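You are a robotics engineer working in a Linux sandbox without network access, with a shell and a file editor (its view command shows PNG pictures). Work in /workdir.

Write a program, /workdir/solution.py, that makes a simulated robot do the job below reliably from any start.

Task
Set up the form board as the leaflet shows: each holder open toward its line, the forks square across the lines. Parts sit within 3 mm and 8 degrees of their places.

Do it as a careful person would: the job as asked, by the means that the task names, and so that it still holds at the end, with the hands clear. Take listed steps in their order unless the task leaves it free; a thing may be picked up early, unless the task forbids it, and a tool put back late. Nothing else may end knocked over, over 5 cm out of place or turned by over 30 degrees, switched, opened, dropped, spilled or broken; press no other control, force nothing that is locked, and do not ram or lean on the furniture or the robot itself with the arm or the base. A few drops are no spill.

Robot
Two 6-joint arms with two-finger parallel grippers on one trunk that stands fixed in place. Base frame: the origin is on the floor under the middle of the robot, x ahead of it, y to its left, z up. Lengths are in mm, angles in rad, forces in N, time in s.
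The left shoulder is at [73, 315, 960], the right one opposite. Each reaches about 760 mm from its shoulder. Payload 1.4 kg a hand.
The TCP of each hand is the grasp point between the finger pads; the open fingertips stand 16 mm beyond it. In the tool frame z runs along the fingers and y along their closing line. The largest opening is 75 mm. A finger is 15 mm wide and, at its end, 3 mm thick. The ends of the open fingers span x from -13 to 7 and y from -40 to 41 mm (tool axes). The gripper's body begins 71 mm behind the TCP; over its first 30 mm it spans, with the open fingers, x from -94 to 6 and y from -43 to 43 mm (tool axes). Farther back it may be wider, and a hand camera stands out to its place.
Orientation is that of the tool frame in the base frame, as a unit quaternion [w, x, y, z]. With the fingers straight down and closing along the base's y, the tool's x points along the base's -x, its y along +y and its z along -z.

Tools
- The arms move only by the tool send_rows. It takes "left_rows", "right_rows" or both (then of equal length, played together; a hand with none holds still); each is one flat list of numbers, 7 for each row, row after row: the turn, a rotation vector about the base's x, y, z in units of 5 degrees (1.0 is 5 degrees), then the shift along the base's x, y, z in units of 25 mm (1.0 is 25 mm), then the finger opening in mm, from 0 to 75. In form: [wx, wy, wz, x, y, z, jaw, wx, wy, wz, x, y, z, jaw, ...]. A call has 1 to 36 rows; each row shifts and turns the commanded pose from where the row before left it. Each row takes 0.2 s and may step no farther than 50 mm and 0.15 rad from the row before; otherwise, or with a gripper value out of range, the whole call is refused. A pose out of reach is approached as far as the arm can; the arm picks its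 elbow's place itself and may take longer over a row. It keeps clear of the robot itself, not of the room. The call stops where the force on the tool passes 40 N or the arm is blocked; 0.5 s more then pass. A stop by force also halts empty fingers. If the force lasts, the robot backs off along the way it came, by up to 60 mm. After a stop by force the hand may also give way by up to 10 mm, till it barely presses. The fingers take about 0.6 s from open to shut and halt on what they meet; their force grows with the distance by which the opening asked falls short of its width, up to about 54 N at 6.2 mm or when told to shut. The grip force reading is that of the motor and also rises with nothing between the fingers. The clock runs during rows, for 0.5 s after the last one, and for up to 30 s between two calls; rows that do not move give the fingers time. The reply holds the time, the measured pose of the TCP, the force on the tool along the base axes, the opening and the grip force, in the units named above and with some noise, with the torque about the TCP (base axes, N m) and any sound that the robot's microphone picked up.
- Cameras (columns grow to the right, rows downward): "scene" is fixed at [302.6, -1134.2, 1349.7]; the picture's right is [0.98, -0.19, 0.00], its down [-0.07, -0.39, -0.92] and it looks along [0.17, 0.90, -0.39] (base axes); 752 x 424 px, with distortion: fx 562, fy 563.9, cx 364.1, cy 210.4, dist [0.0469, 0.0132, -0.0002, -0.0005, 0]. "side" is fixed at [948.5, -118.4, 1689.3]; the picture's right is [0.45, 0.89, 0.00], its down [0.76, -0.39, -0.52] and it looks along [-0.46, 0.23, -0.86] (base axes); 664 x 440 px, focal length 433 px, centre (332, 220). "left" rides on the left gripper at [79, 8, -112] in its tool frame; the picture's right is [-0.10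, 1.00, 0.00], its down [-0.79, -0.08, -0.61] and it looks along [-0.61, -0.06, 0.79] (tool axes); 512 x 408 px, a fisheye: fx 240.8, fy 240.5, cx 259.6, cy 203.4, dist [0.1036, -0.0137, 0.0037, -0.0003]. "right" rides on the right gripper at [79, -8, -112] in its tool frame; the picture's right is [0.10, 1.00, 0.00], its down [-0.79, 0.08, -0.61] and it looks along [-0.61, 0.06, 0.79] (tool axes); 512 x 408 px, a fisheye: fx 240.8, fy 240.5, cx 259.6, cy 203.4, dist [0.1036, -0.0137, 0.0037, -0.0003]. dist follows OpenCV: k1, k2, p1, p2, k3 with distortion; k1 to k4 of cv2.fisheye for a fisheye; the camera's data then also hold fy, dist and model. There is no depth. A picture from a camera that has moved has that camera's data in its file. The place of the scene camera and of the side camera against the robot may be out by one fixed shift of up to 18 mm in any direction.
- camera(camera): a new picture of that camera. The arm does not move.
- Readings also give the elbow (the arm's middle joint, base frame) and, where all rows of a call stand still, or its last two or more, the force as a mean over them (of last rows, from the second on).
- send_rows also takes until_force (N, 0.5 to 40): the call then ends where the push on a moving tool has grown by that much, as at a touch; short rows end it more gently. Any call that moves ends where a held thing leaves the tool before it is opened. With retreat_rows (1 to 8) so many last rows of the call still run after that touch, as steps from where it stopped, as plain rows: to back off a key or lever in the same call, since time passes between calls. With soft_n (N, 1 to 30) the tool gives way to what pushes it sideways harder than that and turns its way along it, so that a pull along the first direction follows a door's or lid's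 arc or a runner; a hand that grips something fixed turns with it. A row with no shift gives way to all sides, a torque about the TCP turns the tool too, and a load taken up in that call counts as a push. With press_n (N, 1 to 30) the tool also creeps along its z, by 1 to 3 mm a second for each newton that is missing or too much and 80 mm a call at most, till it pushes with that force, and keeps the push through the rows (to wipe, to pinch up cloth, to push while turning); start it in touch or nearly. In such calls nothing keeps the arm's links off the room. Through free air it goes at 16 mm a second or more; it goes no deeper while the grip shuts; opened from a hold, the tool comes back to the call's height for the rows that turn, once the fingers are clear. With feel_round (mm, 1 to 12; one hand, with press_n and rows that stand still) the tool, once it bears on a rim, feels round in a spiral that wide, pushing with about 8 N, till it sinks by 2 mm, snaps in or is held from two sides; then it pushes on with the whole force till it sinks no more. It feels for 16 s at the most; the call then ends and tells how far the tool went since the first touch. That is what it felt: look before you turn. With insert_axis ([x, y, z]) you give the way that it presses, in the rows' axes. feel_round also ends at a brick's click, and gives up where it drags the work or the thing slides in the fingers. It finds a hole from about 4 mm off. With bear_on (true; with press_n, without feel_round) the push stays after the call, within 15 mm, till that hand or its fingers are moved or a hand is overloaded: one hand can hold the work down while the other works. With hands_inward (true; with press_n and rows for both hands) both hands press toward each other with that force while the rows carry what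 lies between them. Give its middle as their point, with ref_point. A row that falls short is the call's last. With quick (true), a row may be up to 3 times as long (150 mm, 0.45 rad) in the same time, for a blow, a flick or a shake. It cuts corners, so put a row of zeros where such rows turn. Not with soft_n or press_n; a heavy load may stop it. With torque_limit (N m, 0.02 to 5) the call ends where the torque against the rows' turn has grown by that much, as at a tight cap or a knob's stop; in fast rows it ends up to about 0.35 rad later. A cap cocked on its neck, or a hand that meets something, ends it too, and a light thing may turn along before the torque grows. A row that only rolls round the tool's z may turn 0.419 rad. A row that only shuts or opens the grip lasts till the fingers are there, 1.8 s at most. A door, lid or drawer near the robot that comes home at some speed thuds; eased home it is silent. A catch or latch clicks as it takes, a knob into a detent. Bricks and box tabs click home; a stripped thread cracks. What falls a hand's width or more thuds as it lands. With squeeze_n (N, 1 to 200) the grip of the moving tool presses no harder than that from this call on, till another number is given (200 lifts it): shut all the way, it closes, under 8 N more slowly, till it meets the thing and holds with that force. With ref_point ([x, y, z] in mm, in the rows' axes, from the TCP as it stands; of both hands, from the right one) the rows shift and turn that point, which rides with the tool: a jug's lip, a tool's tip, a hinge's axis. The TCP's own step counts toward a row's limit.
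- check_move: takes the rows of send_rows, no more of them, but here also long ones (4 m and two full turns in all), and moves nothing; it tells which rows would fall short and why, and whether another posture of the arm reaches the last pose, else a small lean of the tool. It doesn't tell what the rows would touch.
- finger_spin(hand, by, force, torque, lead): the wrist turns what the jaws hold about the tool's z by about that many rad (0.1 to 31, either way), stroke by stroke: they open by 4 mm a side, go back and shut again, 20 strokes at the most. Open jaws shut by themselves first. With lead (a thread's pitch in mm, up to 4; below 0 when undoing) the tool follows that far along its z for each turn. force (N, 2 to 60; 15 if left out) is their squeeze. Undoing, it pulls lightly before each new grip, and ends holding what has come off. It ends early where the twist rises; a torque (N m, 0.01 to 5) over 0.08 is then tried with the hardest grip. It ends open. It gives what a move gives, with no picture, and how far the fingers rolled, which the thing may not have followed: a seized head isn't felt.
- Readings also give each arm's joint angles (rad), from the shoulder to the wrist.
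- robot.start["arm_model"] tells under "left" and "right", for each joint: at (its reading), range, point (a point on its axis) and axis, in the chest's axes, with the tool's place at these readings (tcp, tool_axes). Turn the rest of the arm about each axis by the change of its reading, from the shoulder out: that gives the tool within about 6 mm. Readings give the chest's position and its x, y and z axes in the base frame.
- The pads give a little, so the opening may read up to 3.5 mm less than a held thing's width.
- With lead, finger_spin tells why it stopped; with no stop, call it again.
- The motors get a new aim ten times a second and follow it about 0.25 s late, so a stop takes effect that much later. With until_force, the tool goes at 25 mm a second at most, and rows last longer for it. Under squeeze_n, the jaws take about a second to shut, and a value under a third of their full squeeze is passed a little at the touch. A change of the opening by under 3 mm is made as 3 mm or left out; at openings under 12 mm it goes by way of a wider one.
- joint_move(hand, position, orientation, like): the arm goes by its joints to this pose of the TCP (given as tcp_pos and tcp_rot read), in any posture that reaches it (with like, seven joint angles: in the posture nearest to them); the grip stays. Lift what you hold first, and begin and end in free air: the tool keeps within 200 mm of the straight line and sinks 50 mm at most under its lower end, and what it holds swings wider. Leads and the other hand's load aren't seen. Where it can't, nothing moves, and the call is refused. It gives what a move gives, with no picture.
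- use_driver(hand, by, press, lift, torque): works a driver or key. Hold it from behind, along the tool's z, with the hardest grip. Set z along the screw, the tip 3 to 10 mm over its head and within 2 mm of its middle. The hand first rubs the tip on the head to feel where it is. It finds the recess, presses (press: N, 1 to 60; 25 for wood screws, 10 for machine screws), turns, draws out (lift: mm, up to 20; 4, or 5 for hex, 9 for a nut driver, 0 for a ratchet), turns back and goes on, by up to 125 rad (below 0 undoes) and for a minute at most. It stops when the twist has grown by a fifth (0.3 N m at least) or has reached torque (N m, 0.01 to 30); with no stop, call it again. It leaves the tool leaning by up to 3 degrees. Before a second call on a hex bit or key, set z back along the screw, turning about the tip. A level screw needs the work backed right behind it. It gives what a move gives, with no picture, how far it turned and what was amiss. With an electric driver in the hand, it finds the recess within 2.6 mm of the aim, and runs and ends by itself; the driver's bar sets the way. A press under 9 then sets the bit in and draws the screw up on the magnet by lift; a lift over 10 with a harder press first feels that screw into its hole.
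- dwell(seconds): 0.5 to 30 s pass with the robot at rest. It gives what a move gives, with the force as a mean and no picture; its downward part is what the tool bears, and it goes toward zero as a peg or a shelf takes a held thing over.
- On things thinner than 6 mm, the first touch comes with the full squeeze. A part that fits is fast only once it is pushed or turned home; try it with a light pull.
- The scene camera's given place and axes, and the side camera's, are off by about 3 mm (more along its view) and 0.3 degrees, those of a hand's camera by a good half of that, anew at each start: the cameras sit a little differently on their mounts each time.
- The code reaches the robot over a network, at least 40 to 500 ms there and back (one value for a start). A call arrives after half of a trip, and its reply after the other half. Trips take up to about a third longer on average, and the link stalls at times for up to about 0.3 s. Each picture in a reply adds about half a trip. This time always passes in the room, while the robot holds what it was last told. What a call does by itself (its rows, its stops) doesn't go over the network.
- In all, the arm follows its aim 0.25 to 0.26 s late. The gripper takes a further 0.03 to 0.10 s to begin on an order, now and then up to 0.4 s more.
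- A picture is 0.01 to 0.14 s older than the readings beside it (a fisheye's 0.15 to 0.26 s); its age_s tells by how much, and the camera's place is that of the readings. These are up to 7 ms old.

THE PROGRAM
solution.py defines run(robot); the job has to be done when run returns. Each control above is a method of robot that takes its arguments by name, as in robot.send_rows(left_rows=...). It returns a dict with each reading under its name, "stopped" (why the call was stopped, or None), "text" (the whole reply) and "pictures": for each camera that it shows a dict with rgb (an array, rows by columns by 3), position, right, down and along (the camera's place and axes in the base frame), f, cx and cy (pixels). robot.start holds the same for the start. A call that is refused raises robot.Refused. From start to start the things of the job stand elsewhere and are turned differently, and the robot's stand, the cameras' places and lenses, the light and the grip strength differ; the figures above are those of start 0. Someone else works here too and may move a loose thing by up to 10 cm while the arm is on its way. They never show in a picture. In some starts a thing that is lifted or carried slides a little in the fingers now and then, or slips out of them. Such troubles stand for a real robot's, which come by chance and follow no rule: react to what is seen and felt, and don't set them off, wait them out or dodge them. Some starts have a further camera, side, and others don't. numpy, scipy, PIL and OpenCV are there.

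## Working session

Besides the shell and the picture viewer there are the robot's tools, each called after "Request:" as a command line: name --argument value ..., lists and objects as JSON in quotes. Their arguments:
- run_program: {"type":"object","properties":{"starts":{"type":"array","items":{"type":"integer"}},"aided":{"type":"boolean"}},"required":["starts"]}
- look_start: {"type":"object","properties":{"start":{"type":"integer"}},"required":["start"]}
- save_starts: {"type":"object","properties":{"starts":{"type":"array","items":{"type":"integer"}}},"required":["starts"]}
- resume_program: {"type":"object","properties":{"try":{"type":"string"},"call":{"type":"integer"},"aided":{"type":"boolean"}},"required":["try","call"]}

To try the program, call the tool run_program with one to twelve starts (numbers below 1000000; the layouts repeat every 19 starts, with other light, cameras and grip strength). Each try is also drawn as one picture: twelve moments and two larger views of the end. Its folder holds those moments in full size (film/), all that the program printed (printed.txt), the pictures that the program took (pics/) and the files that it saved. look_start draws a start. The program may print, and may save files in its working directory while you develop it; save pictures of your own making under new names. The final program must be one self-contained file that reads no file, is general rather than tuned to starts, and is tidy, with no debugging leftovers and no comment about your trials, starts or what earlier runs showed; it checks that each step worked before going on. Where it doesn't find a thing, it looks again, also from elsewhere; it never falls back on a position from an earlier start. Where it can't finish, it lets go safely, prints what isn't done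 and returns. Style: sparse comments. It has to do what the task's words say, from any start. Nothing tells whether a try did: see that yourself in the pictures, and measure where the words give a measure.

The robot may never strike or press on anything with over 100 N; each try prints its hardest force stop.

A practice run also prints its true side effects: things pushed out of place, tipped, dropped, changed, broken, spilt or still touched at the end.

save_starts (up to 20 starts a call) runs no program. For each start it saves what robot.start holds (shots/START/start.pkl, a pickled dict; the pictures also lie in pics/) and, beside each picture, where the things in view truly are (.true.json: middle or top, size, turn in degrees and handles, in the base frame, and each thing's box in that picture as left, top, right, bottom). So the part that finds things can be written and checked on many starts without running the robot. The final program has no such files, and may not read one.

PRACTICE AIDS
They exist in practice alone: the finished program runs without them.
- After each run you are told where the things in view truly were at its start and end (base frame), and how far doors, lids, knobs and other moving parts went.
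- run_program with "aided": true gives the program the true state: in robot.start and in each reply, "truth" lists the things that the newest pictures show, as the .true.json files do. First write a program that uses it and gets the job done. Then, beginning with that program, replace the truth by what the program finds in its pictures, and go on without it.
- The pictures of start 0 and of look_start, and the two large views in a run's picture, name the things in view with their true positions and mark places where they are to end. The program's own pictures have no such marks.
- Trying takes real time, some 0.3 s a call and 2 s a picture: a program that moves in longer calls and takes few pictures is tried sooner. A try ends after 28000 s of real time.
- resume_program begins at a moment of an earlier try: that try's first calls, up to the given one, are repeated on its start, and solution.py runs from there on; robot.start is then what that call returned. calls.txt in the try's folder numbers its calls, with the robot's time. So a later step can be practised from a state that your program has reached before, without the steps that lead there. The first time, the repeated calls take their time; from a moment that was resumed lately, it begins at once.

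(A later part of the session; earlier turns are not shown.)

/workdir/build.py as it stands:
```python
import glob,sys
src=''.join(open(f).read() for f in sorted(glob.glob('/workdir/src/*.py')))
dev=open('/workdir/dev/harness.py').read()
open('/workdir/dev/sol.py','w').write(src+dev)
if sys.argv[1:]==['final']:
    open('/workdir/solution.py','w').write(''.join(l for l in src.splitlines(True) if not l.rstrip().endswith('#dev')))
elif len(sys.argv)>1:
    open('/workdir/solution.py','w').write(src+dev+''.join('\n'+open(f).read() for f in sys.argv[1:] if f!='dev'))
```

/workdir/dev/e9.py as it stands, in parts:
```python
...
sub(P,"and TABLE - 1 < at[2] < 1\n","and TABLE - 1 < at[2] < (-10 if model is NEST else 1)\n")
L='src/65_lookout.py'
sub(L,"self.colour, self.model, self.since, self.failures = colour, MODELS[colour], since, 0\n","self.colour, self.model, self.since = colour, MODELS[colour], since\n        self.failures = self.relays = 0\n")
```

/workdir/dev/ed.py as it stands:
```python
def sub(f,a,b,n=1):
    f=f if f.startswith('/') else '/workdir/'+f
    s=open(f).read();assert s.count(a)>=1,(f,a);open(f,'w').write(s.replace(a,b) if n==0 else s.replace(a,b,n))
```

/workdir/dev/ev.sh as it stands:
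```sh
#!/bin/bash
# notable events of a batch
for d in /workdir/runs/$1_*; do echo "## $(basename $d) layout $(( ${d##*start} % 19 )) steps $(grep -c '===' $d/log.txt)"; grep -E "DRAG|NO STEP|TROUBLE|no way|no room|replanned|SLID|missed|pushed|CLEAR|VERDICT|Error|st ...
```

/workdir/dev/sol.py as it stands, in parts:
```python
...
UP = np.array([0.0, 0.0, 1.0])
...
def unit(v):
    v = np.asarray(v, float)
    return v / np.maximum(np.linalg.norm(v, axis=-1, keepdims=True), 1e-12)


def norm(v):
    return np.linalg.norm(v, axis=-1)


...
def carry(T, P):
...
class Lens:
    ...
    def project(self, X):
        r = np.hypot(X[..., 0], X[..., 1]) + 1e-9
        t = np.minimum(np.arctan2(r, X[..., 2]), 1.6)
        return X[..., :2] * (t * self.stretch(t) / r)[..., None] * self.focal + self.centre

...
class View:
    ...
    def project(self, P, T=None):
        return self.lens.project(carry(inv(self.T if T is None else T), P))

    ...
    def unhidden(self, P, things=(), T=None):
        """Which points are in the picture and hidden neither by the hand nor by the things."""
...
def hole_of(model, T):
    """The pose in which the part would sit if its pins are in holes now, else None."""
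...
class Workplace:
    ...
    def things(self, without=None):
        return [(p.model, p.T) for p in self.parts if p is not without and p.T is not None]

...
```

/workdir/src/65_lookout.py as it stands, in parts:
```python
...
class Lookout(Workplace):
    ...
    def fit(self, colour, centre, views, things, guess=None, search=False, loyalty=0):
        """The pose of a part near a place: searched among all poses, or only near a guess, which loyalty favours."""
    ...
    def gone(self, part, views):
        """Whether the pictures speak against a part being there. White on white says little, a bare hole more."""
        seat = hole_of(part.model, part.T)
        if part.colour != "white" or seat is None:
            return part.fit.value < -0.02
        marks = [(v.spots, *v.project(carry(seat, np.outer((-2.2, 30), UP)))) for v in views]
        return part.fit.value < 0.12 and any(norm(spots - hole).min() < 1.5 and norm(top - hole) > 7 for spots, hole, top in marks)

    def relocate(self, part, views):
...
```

```bash
cd /workdir && cat src/80_handling.py src/90_job.py
```

```text
# ---------------------------------------------------------------- the part in the fingers

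def straightened(model, H, grasp):
    """A part's pose in the hand once the fingers have shut on it."""
    H = model.nearest(H, inv(grasp))
    H = moved_about(H, model.centre, np.r_[rotvec(align(H[:3, :3] @ grasp[:3, 1], (0, 1, 0))), 0, 0, 0])
    return shift((0, -carry(H, grasp[:3, 3])[1], 0)) @ H


# when a held part is looked at: how freely its pose follows the picture, and how much better a slid pose must match
LOOKS = {"gripped": (1.0, 0.25), "carried": (0.3, 0.2), "missed": (1.0, 0.04)}


def fit_in_hand(patch, H, freedom, resting, random):
    """A held part's pose if it has stayed near H and if it has slid, and how much better the second matches."""
    model, view = patch.model, patch.view
    tool, y = view.tool, np.array([0, 1.0, 0])
    sight = unit((carry(H, model.centre) - view.mount[:3, 3]) * (1, 0, 1))

    def spread(askew, *ways):
        return np.diag(np.square([askew, 1e-3, askew, 0.1, 0.8, 0.1])) + sum(np.outer(w, w) for w in ways)

    def shifts(along, across):
        return np.r_[0, 0, 0, along * sight], np.r_[0, 0, 0, across * np.cross(sight, y)]

    def change(poses, start, covariance):
        steps = np.concatenate([rotvec(poses[..., :3, :3] @ start[:3, :3].T), carry(poses, model.centre) - carry(start, model.centre)], -1)
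        return steps @ np.linalg.inv(np.linalg.cholesky(covariance)).T

    def refined(start, covariance):
        def pulls(T):
            tip = carry(T, -PIN_LENGTH * UP)
            rows = np.linalg.solve(np.linalg.cholesky(covariance), np.kron(np.eye(2), tool[:3, :3].T))
            touch = resting * np.r_[np.cross(tip - carry(T, model.centre), UP), UP, -0.7 - tip[2]]
            return np.vstack([np.c_[rows, -change(inv(tool) @ T, start, covariance)], touch])
        return inv(tool) @ polish([patch], tool @ start, np.diag(np.repeat([0.1, 5.0], 3) ** 2), pulls)[0]

    def best(seeds, covariance, steps, counts):
        def score(poses, coarse=0):
            return match([patch], tool @ poses, coarse) - 0.03 * np.log1p(norm(change(poses, H, covariance)) ** 2 / 2)
        found, values = climb(score, seeds, model.centre, np.array(steps), random, counts, 2)
        return found[0], values[0]

    pivot = np.r_[y, np.cross(y, carry(H, model.centre) - PAD_MIDDLE)]
    sink = np.r_[0, 0, 0, tool[2, :3] * (1, 0, 1)]
    flips = H @ model.lookalikes
    flips = flips[np.abs(flips[:, 1, :3] @ H[1, :3]) > 0.9] if model.symmetry else flips
    slides = random.normal(size=(500, 3)) * random.uniform(0, 2, (500, 1)) * (0.3, 4, 1)
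    slides = moved_about(H, carry(inv(H), PAD_MIDDLE), slides @ np.array([np.r_[y, 0, 0, 0], sink, np.r_[0, 0, 0, np.cross(y, sink[3:])]]))
    slid, gain = best(np.concatenate([flips, slides]), spread(0.02, 0.1 * pivot, 3 * sink, *shifts(0.8, 1.5)),
                      (0.015, 0.08, 0.015, 1.5, 0.6, 1.5), (40, 20, 10, 5, 3, 2, 2))
    gain -= best(np.tile(H, (4, 1, 1)), spread(0.015, 0.015 * pivot, *shifts(0.8, 1)), (0.015, 0.015, 0.015, 0.7, 0.8, 0.7), (4, 4, 3, 2, 2))[1]
    stayed = refined(H, spread(0.015, 0.015 * pivot, *shifts(0.8, 1.5)) * freedom ** 2)
    return stayed, refined(slid, spread(0.04, 0.04 * pivot, *shifts(1.0, 2))), gain


# ---------------------------------------------------------------- picking and placing

class Dropped(Exception):
    pass


# a try at a hole: how far aside along the camera's view, then the heights and radii of the circles on the way down
NARROW, WIDE = ((17, 9, 3, -4), (1, 3, 3, 0.5)), ((17, 8, 4, 0, -4, -4), (0, 2, 4, 6, 3, 0))
TRIES = [(0, NARROW), (0, WIDE), (4, NARROW), (-4, NARROW), (8, WIDE), (-8, WIDE)]


class Handler(Planner):
    def above(self, arm, tool, way, jaw):
        """The lowest posture on the way up from a tool pose that is in free air."""
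        q = arm.solve(shift(way * np.arange(25, 116, 10.0)[:, None]) @ tool)
        q = q[np.logical_and.accumulate(joint_room(q) > 0.005)]
        if not len(q):
            return arm.solve(tool)
        return q[np.minimum(self.room(arm, q, self.ground(), jaw, self.load(arm), self.parked(arm.partner)), 14).argmax()]

    def rise(self, arm, way):
        q = self.above(arm, arm.tool, way, arm.width)
        if np.isfinite(q).all():
            arm.glide(arm.links(q)[0])

    def opening_at(self, arm, tool, width, ground, picking):
        """The opening to use at a tool pose, or None if there is no room there or on the way down to it."""
        cost, opening = self.strain(arm, tool[None], np.array([width]), ground, picking, True)
        way = shift(way_up(tool) * np.arange(10, 61, 10.0)[:, None]) @ tool
        if np.isfinite(cost[0]) and ground.room(carry(way, np.vstack([finger_points(opening[0]), BODY_POINTS]))).min() > 0:
            return opening[0]
        self.failed_poses.append((arm, tool))
        self.log('no room at tool pose', cost)  #dev

    def check_hold(self):
        if self.hold.arm.width < 4:
            raise Dropped

    def look_at_hold(self, when, resting=False):
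        """Measures how the part lies in the fingers; resting, its pin stands on the board."""
        self.check_hold()
        arm, part, H = self.hold
        model, view = part.model, self.picture(arm)
        self.read_views([view])
        patch = Patch(view, carry(view.tool @ H, model.centre), model.reach + 20, part.colour, self.things())
        freedom, margin = LOOKS[when]
        stayed, slid, gain = fit_in_hand(patch, H, freedom, resting, self.random)
        self.hold = Hold(arm, part, slid if gain > margin else stayed)
        self.log_hold(view, patch, H, when, slid, gain)  #dev
        view.evidence.cover(view, model, view.tool @ self.hold.H)
        if view.sure:
            self.review(view)

    def fetch(self, step):
        """Grips the part and lifts it; nothing is held afterwards if the step has to be planned anew."""
        arm, part, model, planned = step.arm, step.part, step.part.model, step.part.T
        if not self.go(arm, self.above(arm, step.pick, way_up(step.pick), step.opening), step.opening):
            self.log('no way to the pick')  #dev
            return self.failed_poses.append((arm, step.pick))
        self.look(arm)
        if part not in self.parts:
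            return
        self.refit(part, search=part.fit.lead < CLEAR_LEAD)
        self.log_part('before pick', part)  #dev
        if np.any(np.greater(model.apart(part.T, planned), (10, 0.3))) or part not in self.loose():
            return
        tool = model.nearest(part.T, planned) @ inv(planned) @ step.pick
        opening = self.opening_at(arm, tool, span(model, inv(part.T) @ tool), self.ground(part), True)
        if opening is None:
            return
        way = way_up(tool)
        arm.glide(shift(way * max(way @ (arm.tool - tool)[:3, 3] - 10, 10)) @ tool, tool, jaw=opening, speed=70)
        arm.settle(tool, PAD_MIDDLE, 1.2, 2)
        H = straightened(model, inv(arm.tool) @ part.T, step.grasp)
        self.log('at grasp', untwist(inv(tool) @ arm.tool) * np.repeat([57.3, 1], 3), 'opening %.0f' % opening)  #dev
        arm.grip(0)
        grasps = grasps_of(model)
        width = grasps.widths[norm((grasps.tools - step.grasp).reshape(-1, 16)).argmin()]
        self.log('gripped', arm.width, 'of', width)  #dev
        if not width - 5 < arm.width < width + {POST: 7, HOLDER: 0.4}.get(model, 2.5):
            part.failures += 1
            self.failed_poses.append((arm, tool))
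            return self.release(arm, part, opening, False)
        self.hold, part.T = Hold(arm, part, H), None
        self.look_at_hold("gripped")
        self.rise(arm, UP)
        self.check_hold()

    def drag(self, part):
        """Draws a part that is too far off to be gripped well; False if there is no way to."""
        arm, tools = self.plan_drag(part) or (None, None)
        self.log('=== DRAG', part.colour, part.centre, arm and (tools[-1] - tools[0])[:3, 3], arm and tools[0, :3].ravel())  #dev
        part.drags += 1
        if arm is None or not self.go(arm, self.above(arm, tools[0], UP, 0), 0):
            return False
        arm.glide(shift(UP * 5) @ tools[0], speed=50)
        arm.settle(shift(UP * 5) @ tools[0], 15 * UP, 1.5, 2)
        arm.stroke(tools, 4.0)
        way = (carry(arm.tool, 15 * UP) - carry(tools[0], 15 * UP)) * (1, 1, 0)
        self.log('dragged', way, arm.force)  #dev
        part.T, part.since = shift(0.9 * way) @ part.T, next(self.numbers)
        self.rise(arm, UP)
        self.inspect([part])
        return True

    def release(self, arm, part, opening, seated):
        """Opens the fingers, takes them off the part and looks at it."""
        arm.grip(opening)
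        if arm.width < opening - 4:
            arm.grip(opening + 4)
        self.hold, part.since = None, next(self.numbers)
        self.rise(arm, way_up(arm.tool))
        self.look(arm)
        if part in self.parts:
            self.refit(part)
            self.log_part('released', part)  #dev
            if not seated or hole_of(part.model, part.T) is None or part.fit.value < 0.1:
                self.inspect([part])

    def tool_for(self, target):
        """The nearest tool pose that has the held part at the target."""
        arm, part, H = self.hold
        return part.model.nearest(target, arm.tool @ H) @ inv(H)

    def height(self):
        return (self.hold.arm.tool @ self.hold.H)[2, 3]

    def insert(self, target):
        """Lowers the pins into their holes in small circles, and tries again where they meet the board."""
        arm = self.hold.arm
        for aside, (heights, radii) in TRIES:
            first = self.tool_for(target)
            tool = shift(aside * unit((first[:3, :3] @ arm.given_mount[:3, 2]) * (1, 1, 0))) @ first
            way = shift(UP * np.array(heights)[:, None]) @ tool
            arm.glide(shift(UP * max(self.height() - PIN_LENGTH - 12, 2)) @ way[0], way[0], speed=60)
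            arm.settle(way[0], carry(self.hold.H, -PIN_LENGTH * UP), 1.5, 2)
            self.log('over', carry(arm.tool @ self.hold.H, -PIN_LENGTH * UP) - target[:3, 3])  #dev
            arm.wiggle(way, radii)
            self.log('down', carry(arm.tool @ self.hold.H, np.zeros(3)) - target[:3, 3], arm.force)  #dev
            if 3 < self.height() < 10.5:
                arm.wiggle(shift(-UP * np.array([[4], [10], [12], [4]])) @ first, (0, 3, 3, 0))
                self.log('pushed', carry(arm.tool @ self.hold.H, np.zeros(3)) - target[:3, 3], arm.force)  #dev
            self.check_hold()
            if self.height() > 4.5:
                self.look_at_hold("missed", resting=self.height() > 10.5)
            if self.height() < 6:
                return True
            arm.glide(shift(UP * (PIN_LENGTH + 8 - self.height())) @ arm.tool, speed=40, free=False)
            if angle(self.tool_for(target)[:3, 2], first[:3, 2]) > 0.12:
                return None
        return False

    def set_down(self, target):
        """Puts the held part at the target. True: done; None: to be planned anew; False: the pins would not go in."""
        arm, part, H = self.hold
        model, seat = part.model, hole_of(part.model, target) is not None
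        cost, tools, _ = self.options(arm, model, target, inv(H)[None], self.ground(), False)
        if not np.isfinite(cost[0]) or not self.go(arm, self.above(arm, tools[0], UP, arm.width), 0):
            self.log('no way to the place', cost)  #dev
            return self.failed_poses.extend((arm, T @ inv(H)) for T in (spins(model, target) if model.symmetry else tools @ H))
        self.look_at_hold("carried")
        tool = self.tool_for(target)
        opening = self.opening_at(arm, tool, span(model, inv(self.hold.H)), self.ground(), False)
        if opening is None or not self.is_free(model, target, self.ground(), 1.5) or angle(tool[:3, 2], tools[0, :3, 2]) > 0.25:
            return None
        if seat:
            done = self.insert(target)
            if not done:
                self.rise(arm, UP)
                return done
        else:
            arm.glide(shift(UP * 15) @ tool, shift(UP * 5) @ tool, speed=60)
            arm.glide(shift(-UP * 2.5) @ tool, speed=25, free=False)
        self.check_hold()
        part.T = target
        self.release(arm, part, opening, seat)
        return True

    def anywhere(self):
        """A pose in which the held part just touches free ground, however it is turned."""
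        arm, part, H = self.hold
        T = arm.links(self.postures(arm, 900))[0] @ H
        P = carry(T, part.model.few_points)
        T = shift(-UP * (P[..., 2] - self.station.top(P)).min(1)[:, None]) @ T
        T = T[(np.abs(T[:, :3, 3]) < (120, 470, 70)).all(1) & ((self.station.top(T[:, :3, 3]) < -10) | (part.model is not NEST))]
        cost = self.strain(arm, T @ inv(H), np.full(len(T), span(part.model, inv(H))), self.ground(), False)[0]
        room = self.ground().room(T[:, None, :3, 3] * (1, 1, 0) + 40 * SIGHTS[::8] * (1, 1, 0) + 12 * UP).min(1, initial=9)
        order = np.argsort(cost - 0.3 * room)
        return next((T[k] for k in order if np.isfinite(cost[k]) and self.is_free(part.model, T[k], self.ground(), 12)), None)

    def deliver(self, target, goal):
        """Gets the held part out of the hand: at the target, else on its way to the goal, else anywhere."""
        part = self.hold.part
        for attempt in range(9):
            if attempt or target is None:
                step = self.plan([part], goal, self.hold) if attempt < 5 and goal is not None else None
                target = step.target if step else self.anywhere()
                self.log('replanned', None if target is None else target[:3, 3], step and step.cost)  #dev
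            done = None if target is None else self.set_down(target)
            if done:
                part.relays += target is not goal
                return
            if done is False:
                part.failures += 1
                goal = None
        self.let_go()

    def let_go(self):
        """Lowers the held part onto what is below it and opens the fingers."""
        arm, part, H = self.hold
        P = carry(arm.tool, np.vstack([self.load(arm), finger_points(arm.width), BODY_POINTS]))
        arm.glide(shift(-UP * np.clip((P[:, 2] - self.ground().top(P)).min(), 0, 250)) @ arm.tool, speed=50, free=False)
        part.T = arm.tool @ H
        self.release(arm, part, arm.width + 14, False)


# ---------------------------------------------------------------- the job

class Job(Handler):
    def open_places(self):
        return [(colour, T) for colour, T in PLACES if not any(sits(p, colour, T) for p in self.parts)]

    def clearing(self, spots, keep):
        """A step that takes a loose part away from the spots."""
        def gap(T):
            return norm((T[:3, 3] - spots)[:, :2]).min()

        for part in sorted((p for p in self.loose() if p not in keep and gap(p.T) < 110), key=lambda p: gap(p.T))[:3]:
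            ground = self.ground(part)
            picks = self.picks(part, ground)
            steps = [step._replace(cost=step.cost + extra + moves) for T, extra, moves in self.waysides(part, ground, 60)
                     if gap(T) > 120 for step in [self.best_step(part, picks, T, ground)] if np.isfinite(step.cost)]
            if steps:
                return min(steps, key=lambda s: s.cost)

    def advance(self, colour, goal):
        """Makes one move towards filling a place; False if none is found."""
        if not self.loose(colour):
            self.search(colour)
            return bool(self.loose(colour))
        self.inspect([p for p in self.loose(colour) if p.fit.views < 2])
        parts = self.loose(colour)
        if not parts:
            return True
        easy = any(self.graspable(p.model, p.T, (0,) if p.drags or p.failures else (0, 0.2)) for p in parts)
        if not easy and any(p.drags < 6 and self.drag(p) for p in parts):
            return True
        step = self.plan(parts, goal)
        if step is None:
            hemmed = [p.centre for p in parts if self.picks(p, self.station)]
            if not any(self.is_free(p.model, goal, self.ground(p), 1.5) for p in parts):
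                step = self.clearing([goal[:3, 3]], [])
            elif hemmed:
                step = self.clearing([goal[:3, 3]] + hemmed, parts)
            goal = None
        self.log_step(colour, goal, step)  #dev
        if step is None:
            self.failed_poses = []
            self.inspect(parts)
            return False
        self.fetch(step)
        if self.hold:
            self.deliver(step.target, goal)
        return True

    def recover(self, goal):
        """Gets back into free air after a stop or a drop."""
        if self.hold and self.hold.arm.width < 4:
            self.forget(self.hold.part, self.hold.arm.tool[:3, 3], next(self.numbers))
            self.hold = None
        for arm in self.arms:
            if np.abs(arm.q - self.parked(arm)).max() > 0.1:
                self.rise(arm, UP)
                if not self.hold:
                    self.look(arm)
        if self.hold:
            self.look_at_hold("missed")
            self.deliver(None, goal)

    def guarded(self, action, *arguments, goal=None):
        """Does something; after a stop or a drop it recovers and returns None."""
        try:
            return action(*arguments)
        except (Stopped, Dropped) as trouble:
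            self.log('TROUBLE', repr(trouble))  #dev
            reason = trouble
        for attempt in range(5):
            try:
                return self.recover(None if attempt else goal)
            except (Stopped, Dropped) as trouble:
                self.log('TROUBLE again', repr(trouble))  #dev
                reason = trouble
        raise Unfinished(f"the arm did not get free ({reason})")

    def fill(self, colour, goal):
        idle, self.failed_poses = 0, []
        for _ in range(14):
            if idle >= 2 or any(sits(p, colour, goal) for p in self.parts):
                break
            idle += self.guarded(self.advance, colour, goal, goal=goal) is False

    def work(self):
        self.find_board()
        self.guarded(self.survey, self.bench_points(), 1.1, 6)
        self.take_stock()
        self.log_stock()  #dev
        for colour in STOCK:
            if self.missing(colour) > 0:
                self.guarded(self.search, colour)
        self.guarded(self.inspect, [p for p in self.parts if p.fit.lead < CLEAR_LEAD])
        for _ in range(3):
            for colour, goal in sorted(self.open_places(), key=lambda p: (list(STOCK).index(p[0]), -p[1][0, 3])):
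                self.fill(colour, goal)
            self.guarded(self.inspect, [p for p in self.parts if BOARD.distance(p.centre * (1, 1, 0)) <= 0])
            self.log_stock()  #dev
            if not self.open_places():
                break

    def finish(self):
        if self.hold:
            self.let_go()
        for arm in sorted(self.arms, key=lambda a: -np.abs(a.q - self.parked(a)).max()):
            self.park(arm)


def run(robot):
    job = Job(robot)
    for action in (job.work, lambda: job.guarded(job.finish), job.finish):
        try:
            action()
        except (Unfinished, Stopped, Dropped, robot.Refused) as reason:
            print("Stopped early:", reason)
    for colour, T in job.open_places():
        print(f"Not done: the {colour} {MODELS[colour].kind} at ({T[0, 3]:.0f}, {T[1, 3]:.0f}) on the board")
```

```bash
cd /workdir/dev && cat > /tmp/e.py <<'EOF'
from ed import sub
sub('src/65_lookout.py','''        """Whether the pictures speak against a part being there. White on white says little, a bare hole more."""
        seat = hole_of(part.model, part.T)
        if part.colour != "white" or seat is None:
            return part.fit.value < -0.02
        marks = [(v.spots, *v.project(carry(seat, np.outer((-2.2, 30), UP)))) for v in views]
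        return part.fit.value < 0.12 and any(norm(spots - hole).min() < 1.5 and norm(top - hole) > 7 for spots, hole, top in marks)
''','''        """Whether the pictures speak against a part being there. A nest on the white board is told by its bore."""
        seat = hole_of(part.model, part.T)
        if part.colour != "white" or seat is None:
            return part.fit.value < -0.02
        hole, bore = carry(seat, np.outer((-2.2, 29.7), UP))
        gaps = [norm(v.spots - v.project(bore)).min() for v in views
                if v.unhidden(bore[None], self.things(part))[0] and unit(v.T[:3, 3] - bore)[2] > 0.55
                and norm(v.project(bore) - v.project(hole)) > 5]
        return part.fit.value < 0.12 and min(gaps, default=0) > 3
''')
EOF
PYTHONPATH=. python3 /tmp/e.py && cd .. && python3 build.py dev
```

```text
(no output)
```

Request:
run_program --starts '[140,143,146,149,153,158]' --aided true

```text
start 140: the program ran to its end; ended at 1019 s after 420 calls; force stops 0; side effects: none; picture: runs/022_start140/film.png
truly, at the start (base frame, mm): clip nest middle [278.0, 274.0, 762.0], turned 99.0 degrees; clip nest middle [412.0, 159.0, 762.0], turned -125.0 degrees; guide post middle [549.0, 362.0, 777.0], turned -169.0 degrees; guide post middle [532.0, 304.0, 776.0], turned 106.0 degrees; guide post middle [296.0, 124.0, 776.0], turned -132.0 degrees; guide post middle [628.0, 119.0, 776.0], turned 146.0 degrees; routing fork middle [485.0, 262.0, 783.0], turned -90.0 degrees; routing fork middle [485.0, 208.0, 783.0], turned -90.0 degrees; routing fork middle [535.0, 262.0, 783.0], turned -90.0 degrees; routing fork middle [535.0, 208.0, 783.0], turned -90.0 degrees; routing fork middle [585.0, 262.0, 783.0], turned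 -90.0 degrees; connector holder middle [260.0, -359.0, 758.0], turned 127.0 degrees; connector holder middle [545.0, -527.0, 762.0], turned -60.0 degrees; connector holder middle [276.0, -234.0, 758.0], turned -30.0 degrees; connector holder middle [653.0, -316.0, 758.0], turned 105.0 degrees
truly, at the end (base frame, mm): clip nest middle [460.0, -78.0, 768.0], turned 140.0 degrees; clip nest middle [370.0, -248.0, 768.0], turned -101.0 degrees; guide post middle [485.0, -6.0, 782.0], turned -63.0 degrees; guide post middle [433.0, -112.0, 782.0], turned -150.0 degrees; guide post middle [489.0, -208.0, 782.0], turned 16.0 degrees; guide post middle [405.0, -161.0, 782.0], turned 141.0 degrees; routing fork middle [460.0, 40.0, 783.0], turned -90.0 degrees; routing fork middle [495.0, -255.0, 783.0], turned -45.0 degrees; routing fork middle [370.0, -205.0, 783.0], turned -90.0 degrees; routing fork middle [526.0, -30.0, 783.0], turned -180.0 degrees; routing fork middle [460.0, -175.0, 783.0], turned -90.0 degrees; connector holder middle [460.0, 100.0, 768.0], turned 90.0 degrees; connector holder middle [578.0, -30.0, 768.0], turned 0.0 degrees; connector holder middle [370.0, -302.0, 768.0], turned -90.0 degrees; connector holder middle [540.0, -300.0, 768.0], turned -45.0 degrees
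VERDICT ok [0.4 0. ]
calls 420 clock 1018.9 cpu 141

start 143: the program ran to its end; ended at 999 s after 379 calls; force stops 0; side effects: none; picture: runs/022_start143/film.png
truly, at the start (base frame, mm): clip nest middle [282.0, 276.0, 762.0], turned 14.0 degrees; clip nest middle [511.0, 396.0, 762.0], turned 45.0 degrees; guide post middle [270.0, 156.0, 776.0], turned 149.0 degrees; guide post middle [679.0, 268.0, 776.0], turned 110.0 degrees; guide post middle [274.0, 105.0, 776.0], turned -171.0 degrees; guide post middle [634.0, 369.0, 776.0], turned -135.0 degrees; routing fork middle [485.0, 312.0, 783.0], turned -90.0 degrees; routing fork middle [485.0, 258.0, 783.0], turned -90.0 degrees; routing fork middle [535.0, 312.0, 783.0], turned -90.0 degrees; routing fork middle [535.0, 258.0, 783.0], turned -90.0 degrees; routing fork middle [585.0, 312.0, 783.0], turned -90.0 degrees; connector holder middle [596.0, -463.0, 762.0], turned 171.0 degrees; connector holder middle [400.0, -513.0, 762.0], turned -123.0 degrees; connector holder middle [278.0, -294.0, 758.0], turned -110.0 degrees; connector holder middle [311.0, -454.0, 758.0], turned -14.0 degrees
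truly, at the end (base frame, mm): clip nest middle [370.0, -198.0, 768.0], turned 10.0 degrees; clip nest middle [460.0, -28.0, 768.0], turned 134.0 degrees; guide post middle [485.0, 44.0, 782.0], turned 139.0 degrees; guide post middle [405.0, -111.0, 782.0], turned 88.0 degrees; guide post middle [489.0, -158.0, 782.0], turned -41.0 degrees; guide post middle [433.0, -62.0, 782.0], turned -48.0 degrees; routing fork middle [526.0, 20.0, 783.0], turned 0.0 degrees; routing fork middle [460.0, -125.0, 783.0], turned -90.0 degrees; routing fork middle [495.0, -205.0, 783.0], turned -45.0 degrees; routing fork middle [460.0, 90.0, 783.0], turned -90.0 degrees; routing fork middle [370.0, -155.0, 783.0], turned -90.0 degrees; connector holder middle [460.0, 150.0, 768.0], turned 90.0 degrees; connector holder middle [578.0, 20.0, 768.0], turned 0.0 degrees; connector holder middle [370.0, -251.0, 768.0], turned -90.0 degrees; connector holder middle [540.0, -250.0, 768.0], turned -45.0 degrees
VERDICT ok [1.02 0.  ]
calls 379 clock 998.9 cpu 129

start 146: the program ran to its end; ended at 1106 s after 446 calls; force stops 0; side effects: none; picture: runs/022_start146/film.png
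truly, at the start (base frame, mm): clip nest middle [332.0, 143.0, 762.0], turned -92.0 degrees; clip nest middle [593.0, 162.0, 753.0], turned -2.0 degrees; guide post middle [341.0, 184.0, 776.0], turned -63.0 degrees; guide post middle [488.0, 409.0, 776.0], turned -12.0 degrees; guide post middle [500.0, 338.0, 749.0], turned 15.0 degrees; guide post middle [586.0, 348.0, 776.0], turned 82.0 degrees; routing fork middle [535.0, 262.0, 783.0], turned -90.0 degrees; routing fork middle [535.0, 208.0, 783.0], turned -90.0 degrees; routing fork middle [585.0, 262.0, 783.0], turned -90.0 degrees; routing fork middle [585.0, 208.0, 783.0], turned -90.0 degrees; routing fork middle [635.0, 262.0, 783.0], turned -90.0 degrees; connector holder middle [331.0, -200.0, 762.0], turned -132.0 degrees; connector holder middle [411.0, -358.0, 758.0], turned 178.0 degrees; connector holder middle [543.0, -545.0, 762.0], turned 33.0 degrees; connector holder middle [457.0, -564.0, 762.0], turned -174.0 degrees
truly, at the end (base frame, mm): clip nest middle [510.0, -78.0, 768.0], turned 180.0 degrees; clip nest middle [420.0, -248.0, 768.0], turned -163.0 degrees; guide post middle [539.0, -208.0, 782.0], turned 33.0 degrees; guide post middle [535.0, -6.0, 782.0], turned -26.0 degrees; guide post middle [455.0, -161.0, 782.0], turned -90.0 degrees; guide post middle [483.0, -112.0, 782.0], turned 165.0 degrees; routing fork middle [576.0, -30.0, 783.0], turned -2.0 degrees; routing fork middle [545.0, -255.0, 783.0], turned 134.0 degrees; routing fork middle [510.0, 40.0, 783.0], turned -90.0 degrees; routing fork middle [510.0, -174.0, 783.0], turned 90.0 degrees; routing fork middle [420.0, -205.0, 783.0], turned 90.0 degrees; connector holder middle [510.0, 100.0, 768.0],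 turned 90.0 degrees; connector holder middle [628.0, -30.0, 768.0], turned 0.0 degrees; connector holder middle [420.0, -302.0, 768.0], turned -90.0 degrees; connector holder middle [590.0, -300.0, 768.0], turned -45.0 degrees
VERDICT ok [1. 2.]
calls 446 clock 1106.4 cpu 150

start 149: the program ran to its end; ended at 940 s after 379 calls; force stops 0; side effects: none; picture: runs/022_start149/film.png
truly, at the start (base frame, mm): clip nest middle [285.0, 362.0, 753.0], turned -169.0 degrees; clip nest middle [223.0, 139.0, 762.0], turned 120.0 degrees; guide post middle [419.0, 533.0, 749.0], turned 92.0 degrees; guide post middle [694.0, 467.0, 776.0], turned -158.0 degrees; guide post middle [246.0, 522.0, 777.0], turned 121.0 degrees; guide post middle [229.0, 199.0, 776.0], turned -119.0 degrees; routing fork middle [435.0, 462.0, 783.0], turned -90.0 degrees; routing fork middle [435.0, 408.0, 783.0], turned -90.0 degrees; routing fork middle [485.0, 462.0, 783.0], turned -90.0 degrees; routing fork middle [485.0, 408.0, 783.0], turned -90.0 degrees; routing fork middle [535.0, 462.0, 783.0], turned -90.0 degrees; connector holder middle [270.0, -328.0, 762.0], turned -74.0 degrees; connector holder middle [609.0, -115.0, 758.0], turned 80.0 degrees; connector holder middle [507.0, -317.0, 758.0], turned 154.0 degrees; connector holder middle [420.0, -312.0, 762.0], turned -177.0 degrees
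truly, at the end (base frame, mm): clip nest middle [320.0, -48.0, 768.0], turned 16.0 degrees; clip nest middle [410.0, 122.0, 768.0], turned -156.0 degrees; guide post middle [355.0, 39.0, 782.0], turned -165.0 degrees; guide post middle [383.0, 88.0, 782.0], turned -163.0 degrees; guide post middle [439.0, -8.0, 782.0], turned 60.0 degrees; guide post middle [435.0, 194.0, 782.0], turned -46.0 degrees; routing fork middle [410.0, 25.0, 783.0], turned -90.0 degrees; routing fork middle [445.0, -55.0, 783.0], turned 135.0 degrees; routing fork middle [410.0, 240.0, 783.0], turned -90.0 degrees; routing fork middle [476.0, 170.0, 783.0], turned 179.0 degrees; routing fork middle [320.0, -5.0, 783.0], turned -90.0 degrees; connector holder middle [410.0, 300.0, 768.0], turned 90.0 degrees; connector holder middle [528.0, 170.0, 768.0], turned 0.0 degrees; connector holder middle [320.0, -102.0, 768.0], turned -90.0 degrees; connector holder middle [490.0, -100.0, 768.0], turned -45.0 degrees
VERDICT ok [0.4 1. ]
calls 379 clock 940.2 cpu 140

start 153: the program ran to its end; ended at 985 s after 352 calls; force stops 0; side effects: none; picture: runs/022_start153/film.png
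truly, at the start (base frame, mm): clip nest middle [386.0, 362.0, 762.0], turned -42.0 degrees; clip nest middle [467.0, 330.0, 762.0], turned -110.0 degrees; guide post middle [233.0, 186.0, 776.0], turned 87.0 degrees; guide post middle [707.0, 108.0, 776.0], turned -157.0 degrees; guide post middle [617.0, 113.0, 776.0], turned -49.0 degrees; guide post middle [614.0, 166.0, 776.0], turned 83.0 degrees; routing fork middle [435.0, 262.0, 783.0], turned -90.0 degrees; routing fork middle [435.0, 208.0, 783.0], turned -90.0 degrees; routing fork middle [485.0, 262.0, 783.0], turned -90.0 degrees; routing fork middle [485.0, 208.0, 783.0], turned -90.0 degrees; routing fork middle [535.0, 262.0, 783.0], turned -90.0 degrees; connector holder middle [257.0, -538.0, 762.0], turned -3.0 degrees; connector holder middle [244.0, -375.0, 762.0], turned 107.0 degrees; connector holder middle [583.0, -301.0, 763.0], turned 126.0 degrees; connector holder middle [340.0, -489.0, 758.0], turned 107.0 degrees
truly, at the end (base frame, mm): clip nest middle [320.0, -248.0, 768.0], turned 171.0 degrees; clip nest middle [410.0, -78.0, 768.0], turned -150.0 degrees; guide post middle [439.0, -208.0, 782.0], turned 46.0 degrees; guide post middle [355.0, -161.0, 782.0], turned -127.0 degrees; guide post middle [435.0, -6.0, 782.0], turned 151.0 degrees; guide post middle [383.0, -112.0, 782.0], turned 54.0 degrees; routing fork middle [410.0, -175.0, 783.0], turned -91.0 degrees; routing fork middle [445.0, -255.0, 783.0], turned -46.0 degrees; routing fork middle [320.0, -205.0, 783.0], turned -90.0 degrees; routing fork middle [476.0, -30.0, 783.0], turned -180.0 degrees; routing fork middle [410.0, 40.0, 783.0], turned -90.0 degrees; connector holder middle [410.0, 100.0, 768.0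], turned 90.0 degrees; connector holder middle [528.0, -30.0, 768.0], turned 0.0 degrees; connector holder middle [320.0, -302.0, 768.0], turned -90.0 degrees; connector holder middle [490.0, -300.0, 768.0], turned -45.0 degrees
VERDICT ok [0.4 1. ]
calls 352 clock 984.4 cpu 129

start 158: the program ran to its end; ended at 1271 s after 571 calls; force stops 1, the hardest at 50 N; side effects: none; picture: runs/022_start158/film.png
truly, at the start (base frame, mm): clip nest middle [483.0, 359.0, 762.0], turned 35.0 degrees; clip nest middle [315.0, 343.0, 762.0], turned 17.0 degrees; guide post middle [518.0, 155.0, 776.0], turned 127.0 degrees; guide post middle [627.0, 129.0, 776.0], turned 33.0 degrees; guide post middle [655.0, 229.0, 776.0], turned 3.0 degrees; guide post middle [398.0, 173.0, 760.0], turned 8.0 degrees; routing fork middle [485.0, 262.0, 783.0], turned -90.0 degrees; routing fork middle [485.0, 208.0, 783.0], turned -90.0 degrees; routing fork middle [535.0, 262.0, 783.0], turned -90.0 degrees; routing fork middle [535.0, 208.0, 783.0], turned -90.0 degrees; routing fork middle [585.0, 262.0, 783.0], turned -90.0 degrees; connector holder middle [635.0, -460.0, 762.0], turned 114.0 degrees; connector holder middle [470.0, -547.0, 762.0], turned -100.0 degrees; connector holder middle [555.0, -564.0, 762.0], turned 18.0 degrees; connector holder middle [567.0, -362.0, 768.0], turned 117.0 degrees
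truly, at the end (base frame, mm): clip nest middle [370.0, -248.0, 768.0], turned 29.0 degrees; clip nest middle [460.0, -78.0, 768.0], turned -8.0 degrees; guide post middle [489.0, -208.0, 782.0], turned 59.0 degrees; guide post middle [433.0, -112.0, 782.0], turned -47.0 degrees; guide post middle [405.0, -161.0, 782.0], turned -11.0 degrees; guide post middle [485.0, -6.0, 782.0], turned 156.0 degrees; routing fork middle [526.0, -30.0, 783.0], turned 0.0 degrees; routing fork middle [460.0, 40.0, 783.0], turned -90.0 degrees; routing fork middle [460.0, -175.0, 783.0], turned 90.0 degrees; routing fork middle [495.0, -255.0, 783.0], turned 135.0 degrees; routing fork middle [370.0, -205.0, 783.0], turned -90.0 degrees; connector holder middle [460.0, 100.0, 768.0], turned 90.0 degrees; connector holder middle [578.0, -30.0, 768.0], turned 0.0 degrees; connector holder middle [370.0, -302.0, 768.0], turned -90.0 degrees; connector holder middle [540.0, -300.0, 768.0], turned -45.0 degrees
VERDICT ok [0.4 0. ]
calls 571 clock 1270.6 cpu 167
```

```bash
cd /workdir && bash dev/ev.sh 022 22 170
```

```text
## 022_start140 layout 7 steps 22
VERDICT ok [0.4 0. ]
## 022_start143 layout 10 steps 19
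VERDICT ok [1.02 0. ]
## 022_start146 layout 13 steps 22
VERDICT ok [1. 2.]
## 022_start149 layout 16 steps 25
[320] no way to the pick
[320] no way to the pick
[320] no way to the pick
[320] no way to the pick
[320] no way to the pick
VERDICT ok [0.4 1. ]
## 022_start153 layout 1 steps 18
[153] hold missed w 22.8 stay [ 0.2 -0.1 -0. ] alt [ 0.6 -0.1 0. ] gain 0.01 of 0.36 err [-0.5 -0. 0.1] tilt 3/2 dyaw 0.0
VERDICT ok [0.4 1. ]
## 022_start158 layout 6 steps 39
[117] no way to the pick
[120] no way to the pick
[123] no way to the pick
[126] no way to the pick
[129] no way to the pick
[132] no way to the pick
[135] no way to the pick
[138] no way to the pick
[142] no way to the pick
[146] no way to the pick
[149] no way to the pick
[152] no way to the pick
[155] no way to the pick
[158] no way to the pick
[162] no way to the pick
[166] no way to the pick
[170] no way to the pick
[174] TROUBLE Stopped('stopped in row 11 (right hand): the force on the tool passed its limit at 50 N (the readings are from after the stop); the commanded pose is now th
[193] hold missed w 35.3 SLID [-3.2 -2.1 4.5] alt [-3.2 -2.1 4.5] gain 0.11 of 0.74 err [ 1. -1.2 -1.7] tilt 4/5 dyaw 0.1
[300] hold missed w 22.9 stay [-0.2 0.1 -0.5] alt [ 0.8 0.5 -0.7] gain 0.00 of 0.06 err [ 0.1 -1. -0. ] tilt 1/0 dyaw 0.0
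[504] no way to the place [inf]
[504] replanned [-75. 35. 0.] 5.9980209383294945
```

```bash
cd /workdir && grep -n "" runs/022_start158/log.txt | sed -n 18,95p | sed -E 's/ +/ /g' | cut -c1-230; sed -n 108,178p runs/022_start158/calls.txt | cut -c1-200
```

```text
18:[117] no way to the pick
19:[117] === red [ 178 -357 5] tilt 0 right cost 4.5 tool tilt 45 grasp at [ 0. 9. 12.] dir [ 0. 0.7 -0.7] y [-1. 0. 0.] DIRECT [ 0. 200. 0.] t 246 cpu 60
20:[120] no way to the pick
21:[120] === red [ 178 -357 5] tilt 0 right cost 4.9 tool tilt 38 grasp at [ 0. -9. 12.] dir [ 0. 0.6 -0.8] y [-1. 0. 0.] DIRECT [ 0. 200. 0.] t 249 cpu 60
22:[123] no way to the pick
23:[123] === red [ 178 -357 5] tilt 0 right cost 5.0 tool tilt 39 grasp at [ 0. 9. 12.] dir [ 0. 0.6 -0.8] y [-1. 0. 0.] DIRECT [ 0. 200. 0.] t 252 cpu 60
24:[126] no way to the pick
25:[126] === red [ 178 -357 5] tilt 0 right cost 5.0 tool tilt 38 grasp at [ 0. -9. 12.] dir [ 0. 0.6 -0.8] y [-1. 0. 0.] DIRECT [ 0. 200. 0.] t 255 cpu 60
26:[129] no way to the pick
27:[129] === red [ 178 -357 5] tilt 0 right cost 5.3 tool tilt 45 grasp at [ 0. 9. 12.] dir [ 0. 0.7 -0.7] y [-1. 0. 0.] DIRECT [ 0. 200. 0.] t 258 cpu 61
28:[132] no way to the pick
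29:[132] === red [ 178 -357 5] tilt 0 right cost 5.4 tool tilt 38 grasp at [ 0. 9. 12.] dir [ 0. 0.6 -0.8] y [-1. 0. 0.] DIRECT [ 0. 200. 0.] t 261 cpu 61
30:[135] no way to the pick
31:[135] === red [ 178 -357 5] tilt 0 right cost 6.0 tool tilt 32 grasp at [ 0. 0. 12.] dir [ 0. 0.5 -0.9] y [-1. 0. 0.] DIRECT [ 0. 200. 0.] t 264 cpu 61
32:[138] no way to the pick
33:[138] === red [ 178 -357 5] tilt 0 right cost 6.1 tool tilt 38 grasp at [ 0. -9. 12.] dir [ 0. 0.6 -0.8] y [-1. 0. 0.] DIRECT [ 0. 200. 0.] t 268 cpu 62
34:[142] no way to the pick
35:[142] === red [ 178 -357 5] tilt 0 right cost 7.2 tool tilt 39 grasp at [-9. 0. 16.] dir [ 0.6 0. -0.8] y [0. 1. 0.] RELAY [ 0. 200. 0.] t 272 cpu 62
36:[146] no way to the pick
37:[146] === red [ 178 -357 5] tilt 0 right cost 7.4 tool tilt 37 grasp at [-9. 0. 16.] dir [ 0.6 0. -0.8] y [0. 1. 0.] RELAY [ 0. 200. 0.] t 276 cpu 62
38:[149] no way to the pick
39:[149] === red [ 178 -357 5] tilt 0 right cost 7.4 tool tilt 16 grasp at [-9. 0. 16.] dir [ 0.3 -0. -1. ] y [-0. -1. 0.] RELAY [ -90. -202. 0.] t 279 cpu 63
40:[152] no way to the pick
41:[152] === red [ 178 -357 5] tilt 0 right cost 7.5 tool tilt 32 grasp at [ 0. 0. 16.] dir [ 0.5 0. -0.9] y [0. 1. 0.] RELAY [ -90. -202. 0.] t 282 cpu 63
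42:[155] no way to the pick
43:[155] === red [ 178 -357 5] tilt 0 right cost 7.8 tool tilt 46 grasp at [ 0. 0. 12.] dir [ 0. 0.7 -0.7] y [-1. 0. 0.] DIRECT [ 0. 200. 0.] t 286 cpu 64
44:[158] no way to the pick
45:[158] === blue [ 10 -446 6] tilt 0 right cost 0.8 tool tilt 37 grasp at [ 9. 0. 16.] dir [-0.6 0. -0.8] y [-0. -1. 0.] DIRECT [118. 70. 0.] t 289 cpu 64
46:[162] no way to the pick
47:[162] === blue [ 10 -446 6] tilt 0 right cost 0.9 tool tilt 37 grasp at [-9. 0. 16.] dir [-0.6 0. -0.8] y [-0. -1. 0.] DIRECT [118. 70. 0.] t 295 cpu 64
48:[166] no way to the pick
49:[166] === blue [ 10 -446 6] tilt 0 right cost 1.9 tool tilt 45 grasp at [ 0. 0. 12.] dir [-0.7 0. -0.7] y [-0. -1. 0.] DIRECT [118. 70. 0.] t 301 cpu 64
50:[170] no way to the pick
51:[170] === blue [ 10 -446 6] tilt 0 right cost 4.5 tool tilt 15 grasp at [-9. 0. 16.] dir [-0.3 0. -1. ] y [-0. -1. 0.] RELAY [ 80. -200. 0.] t 308 cpu 64
52:[174] TROUBLE Stopped('stopped in row 11 (right hand): the force on the tool passed its limit at 50 N (the readings are from after the stop); the commanded pose is now the measured one')
53:[178] === blue [ 10 -446 6] tilt 0 right cost 4.5 tool tilt 15 grasp at [-9. 0. 16.] dir [-0.3 0. -1. ] y [-0. -1. 0.] RELAY [ 80. -200. 0.] t 318 cpu 65
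54:[182] before pick blue [ 11. -447.1 6. ] tilt 0 yaw 79.9 [1.24 0.68 0.89 0.25 4. ] err [ 1. -0.1 -0.2] tilt 0/0 dyaw -0.1 
55:[185] at grasp [ 0.16 0.14 -0.19 4.28 -0.43 0.14] opening 58
56:[186] gripped 35.3 of 35.6
57:[187] hold gripped w 35.3 stay [0.2 0.3 0.3] alt [-1.1 -0.5 1.8] gain 0.07 of 0.87 noreg err [ 0.7 -0.5 -0.2] tilt 0/0 dyaw 0.0
58:[190] hold carried w 35.3 stay [-0. 0.4 0.2] alt [-3.8 -1.1 3.4] gain 0.10 of 0.61 err [-1.4 0.9 1.2] tilt 0/5 dyaw -0.2
59:[191] over [0.55 0.92 3.1 ]
60:[192] down [ 1.99 1.88 17.7 ] [-1.4 -1.1 9.7]
61:[193] hold missed w 35.3 SLID [-3.2 -2.1 4.5] alt [-3.2 -2.1 4.5] gain 0.11 of 0.74 err [ 1. -1.2 -1.7] tilt 4/5 dyaw 0.1
62:[196] over [ 0.26 -1.1 3.14]
63:[198] down [ 2.01 0.34 -0.72] [ 3.8 -0.9 1.5]
64:[201] released blue [ 79.9 -200.1 11.7] tilt 0 yaw 135.1 [1.08 0.64 0.69 0.25 1. ] err [-0.1 -0.1 -0.5] tilt 0/0 dyaw 0.1 
65:[205] inspected blue [ 80. -200. 11.5] tilt 0 yaw 135.1 [1.09 0.58 0.81 0.19 2. ] err [ 0. -0. -0.7] tilt 0/0 dyaw 0.1 
66:[205] === blue [ 80 -200 11] tilt 0 right cost 0.8 tool tilt 38 grasp at [ 9. 0. 16.] dir [-0.6 0. -0.8] y [-0. -1. 0.] DIRECT [118. 70. 0.] t 381 cpu 69
67:[207] review red [ 178.5 -357.16 5.82] [0.16 0.17 0.65 1. ] [0.62 0.43 0.67 0.07 1. ] [6.25 1.88]
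68:[207] before pick blue [ 79.8 -200.1 12.1] tilt 0 yaw 134.8 [0.91 0.53 0.65 0.25 3. ] err [-0.2 -0.1 -0.1] tilt 0/0 dyaw -0.2 
69:[208] at grasp [ 0.06 0.42 0.02 0.14 -1.13 0.29] opening 58
70:[209] gripped 35.3 of 35.6
71:[210] hold gripped w 35.3 stay [0.2 0.5 0.3] alt [2.1 0.7 1. ] gain 0.03 of 0.50 noreg err [ 0.6 -1.1 0.9] tilt 0/1 dyaw -0.4
72:[213] hold carried w 35.3 stay [0.1 0.3 0.2] alt [ 1.3 -0. 1.3] gain 0.01 of 0.81 err [ 0.8 -0.4 -0.6] tilt 1/1 dyaw -0.8
73:[215] over [ 0.66 -0.78 1.36]
74:[216] down [ 1.9 -0.41 -0.52] [-7.1 -5.2 2.6]
75:[219] released blue [118.1 69.6 11.7] tilt 0 yaw -179.3 [1.07 0.62 0.64 0.25 1. ] err [ 0.1 -0.4 -0.5] tilt 0/0 dyaw 0.7 SITS
76:[219] === yellow [ 98 -461 6] tilt 0 right cost 1.0 tool tilt 30 grasp at [ 9. 0. 16.] dir [-0.5 0. -0.9] y [-0. -1. 0.] DIRECT [ -90. -202. 0.] t 410 cpu 72
77:[221] before pick yellow [ 96. -463.6 6.8] tilt 0 yaw -161.5 [1.22 0.67 0.77 0.25 4. ] err [1. 0.4 0.6] tilt 0/0 dyaw 0.5 
78:[223] at grasp [ 0.18 -0.1 0.04 -0.43 -0.42 0.6 ] opening 58
79:[224] gripped 35.3 of 35.6
80:[225] hold gripped w 35.3 stay [-0.1 -0.2 -0.3] alt [ 3.9 1. -0.1] gain 0.03 of 1.01 noreg err [0.6 0.6 1.4] tilt 0/1 dyaw -0.8
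81:[228] hold carried w 35.3 stay [-0. 0.1 0.1] alt [4.5 1. 0.7] gain 0.03 of 0.75 err [-0.9 -0.7 0.4] tilt 0/1 dyaw -0.0
82:[230] over [-0.39 -0.47 2.18]
83:[231] down [ 0.42 -1.42 0.21] [-1. 1. 5.5]
84:[234] released yellow [ -89.9 -202. 12.1] tilt 0 yaw 90.2 [1.04 0.55 0.74 0.25 1. ] err [ 0.1 -0. -0.1] tilt 0/0 dyaw 0.2 SITS
85:[234] === green [ 106 -261 11] tilt 0 right cost 5.7 tool tilt 22 grasp at [-9. 0. 16.] dir [ 0.4 0. -0.9] y [0. 1. 0.] RELAY [20. 39. 14.] t 445 cpu 74
86:[236] review red [ 177.17 -363.26 6.13] [0.07 0.32 1. 0.62] [1. 0.43 0.84 0.25 1. ] [2.37 1.89]
87:[236] before pick green [ 106.9 -261.9 11.8] tilt 0 yaw -62.7 [0.75 0.49 0.55 0.25 4. ] err [-0.1 0.1 -0.4] tilt 0/0 dyaw 0.3 
88:[237] at grasp [-0.08 -0.01 0.04 0.24 -0.07 -0.02] opening 58
89:[238] gripped 35.3 of 35.6
90:[239] hold gripped w 35.3 stay [-0.3 -0.7 -0.5] alt [-0.5 -0.6 -0.9] gain 0.02 of 0.79 err [-0.2 -0.1 -0.4] tilt 0/0 dyaw 0.3
91:[242] hold carried w 35.3 stay [0.1 0.5 0.3] alt [4.2 0.5 2.5] gain 0.12 of 0.57 err [-0. 0.5 1.4] tilt 1/4 dyaw 0.1
92:[247] released green [21.4 38.5 25.7] tilt 0 yaw 98.0 [0.86 0.42 0.55 0.25 1. ] err [ 0.4 -0.5 -0.5] tilt 0/0 dyaw 0.0 
93:[251] inspected green [21.3 38.3 25.8] tilt 0 yaw 97.7 [0.88 0.45 0.62 0.25 2. ] err [ 0.3 -0.7 -0.4] tilt 0/0 dyaw -0.3 
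94:[251] === green [21 38 25] tilt 0 right cost 0.8 tool tilt 7 grasp at [ 9. 0. 16.] dir [-0.1 0. -1. ] y [-0. -1. 0.] DIRECT [ 80. -200. 0.] t 480 cpu 77
95:[253] before pick green [21.4 38.5 25.5] tilt 0 yaw 98.0 [0.93 0.46 0.73 0.25 3. ] err [ 0.4 -0.5 -0.7] tilt 0/0 dyaw -0.0 
108 206.4 s send_rows
109 207.3 s send_rows
110 208.3 s send_rows
111 209.2 s send_rows
112 210.0 s send_rows
113 211.2 s send_rows
114 212.1 s send_rows
115 242.9 s send_rows
116 244.1 s send_rows
117 245.5 s send_rows
118 246.4 s send_rows
119 247.6 s send_rows
120 248.6 s send_rows
121 249.7 s send_rows
122 250.9 s send_rows
123 252.2 s send_rows
124 253.2 s send_rows
125 254.4 s send_rows
126 255.2 s send_rows
127 256.1 s send_rows
128 257.3 s send_rows
129 258.1 s send_rows
130 259.3 s send_rows
131 260.5 s send_rows
132 261.4 s send_rows
133 262.5 s send_rows
134 263.7 s send_rows
135 264.5 s send_rows
136 265.6 s send_rows
137 266.8 s send_rows
138 267.7 s send_rows
139 268.8 s send_rows
140 270.0 s send_rows
141 270.9 s send_rows
142 271.7 s send_rows
143 272.8 s send_rows
144 274.0 s send_rows
145 275.3 s send_rows
146 276.1 s send_rows
147 277.2 s send_rows
148 278.4 s send_rows
149 279.3 s send_rows
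150 280.4 s send_rows
151 281.6 s send_rows
152 282.4 s send_rows
153 283.5 s send_rows
154 284.7 s send_rows
155 285.6 s send_rows
156 286.8 s send_rows
157 288.0 s send_rows
158 289.3 s send_rows
159 290.2 s send_rows
160 291.4 s send_rows
161 292.8 s send_rows
162 295.0 s send_rows
163 295.9 s send_rows
164 297.1 s send_rows
165 298.6 s send_rows
166 301.4 s send_rows
167 302.2 s send_rows
168 303.4 s send_rows
169 304.9 s send_rows
170 307.5 s send_rows
171 308.5 s send_rows
172 309.7 s send_rows
173 311.2 s send_rows
174 313.9 s send_rows
175 316.1 s send_rows
176 316.2 s camera
177 318.0 s send_rows
178 318.1 s camera
```

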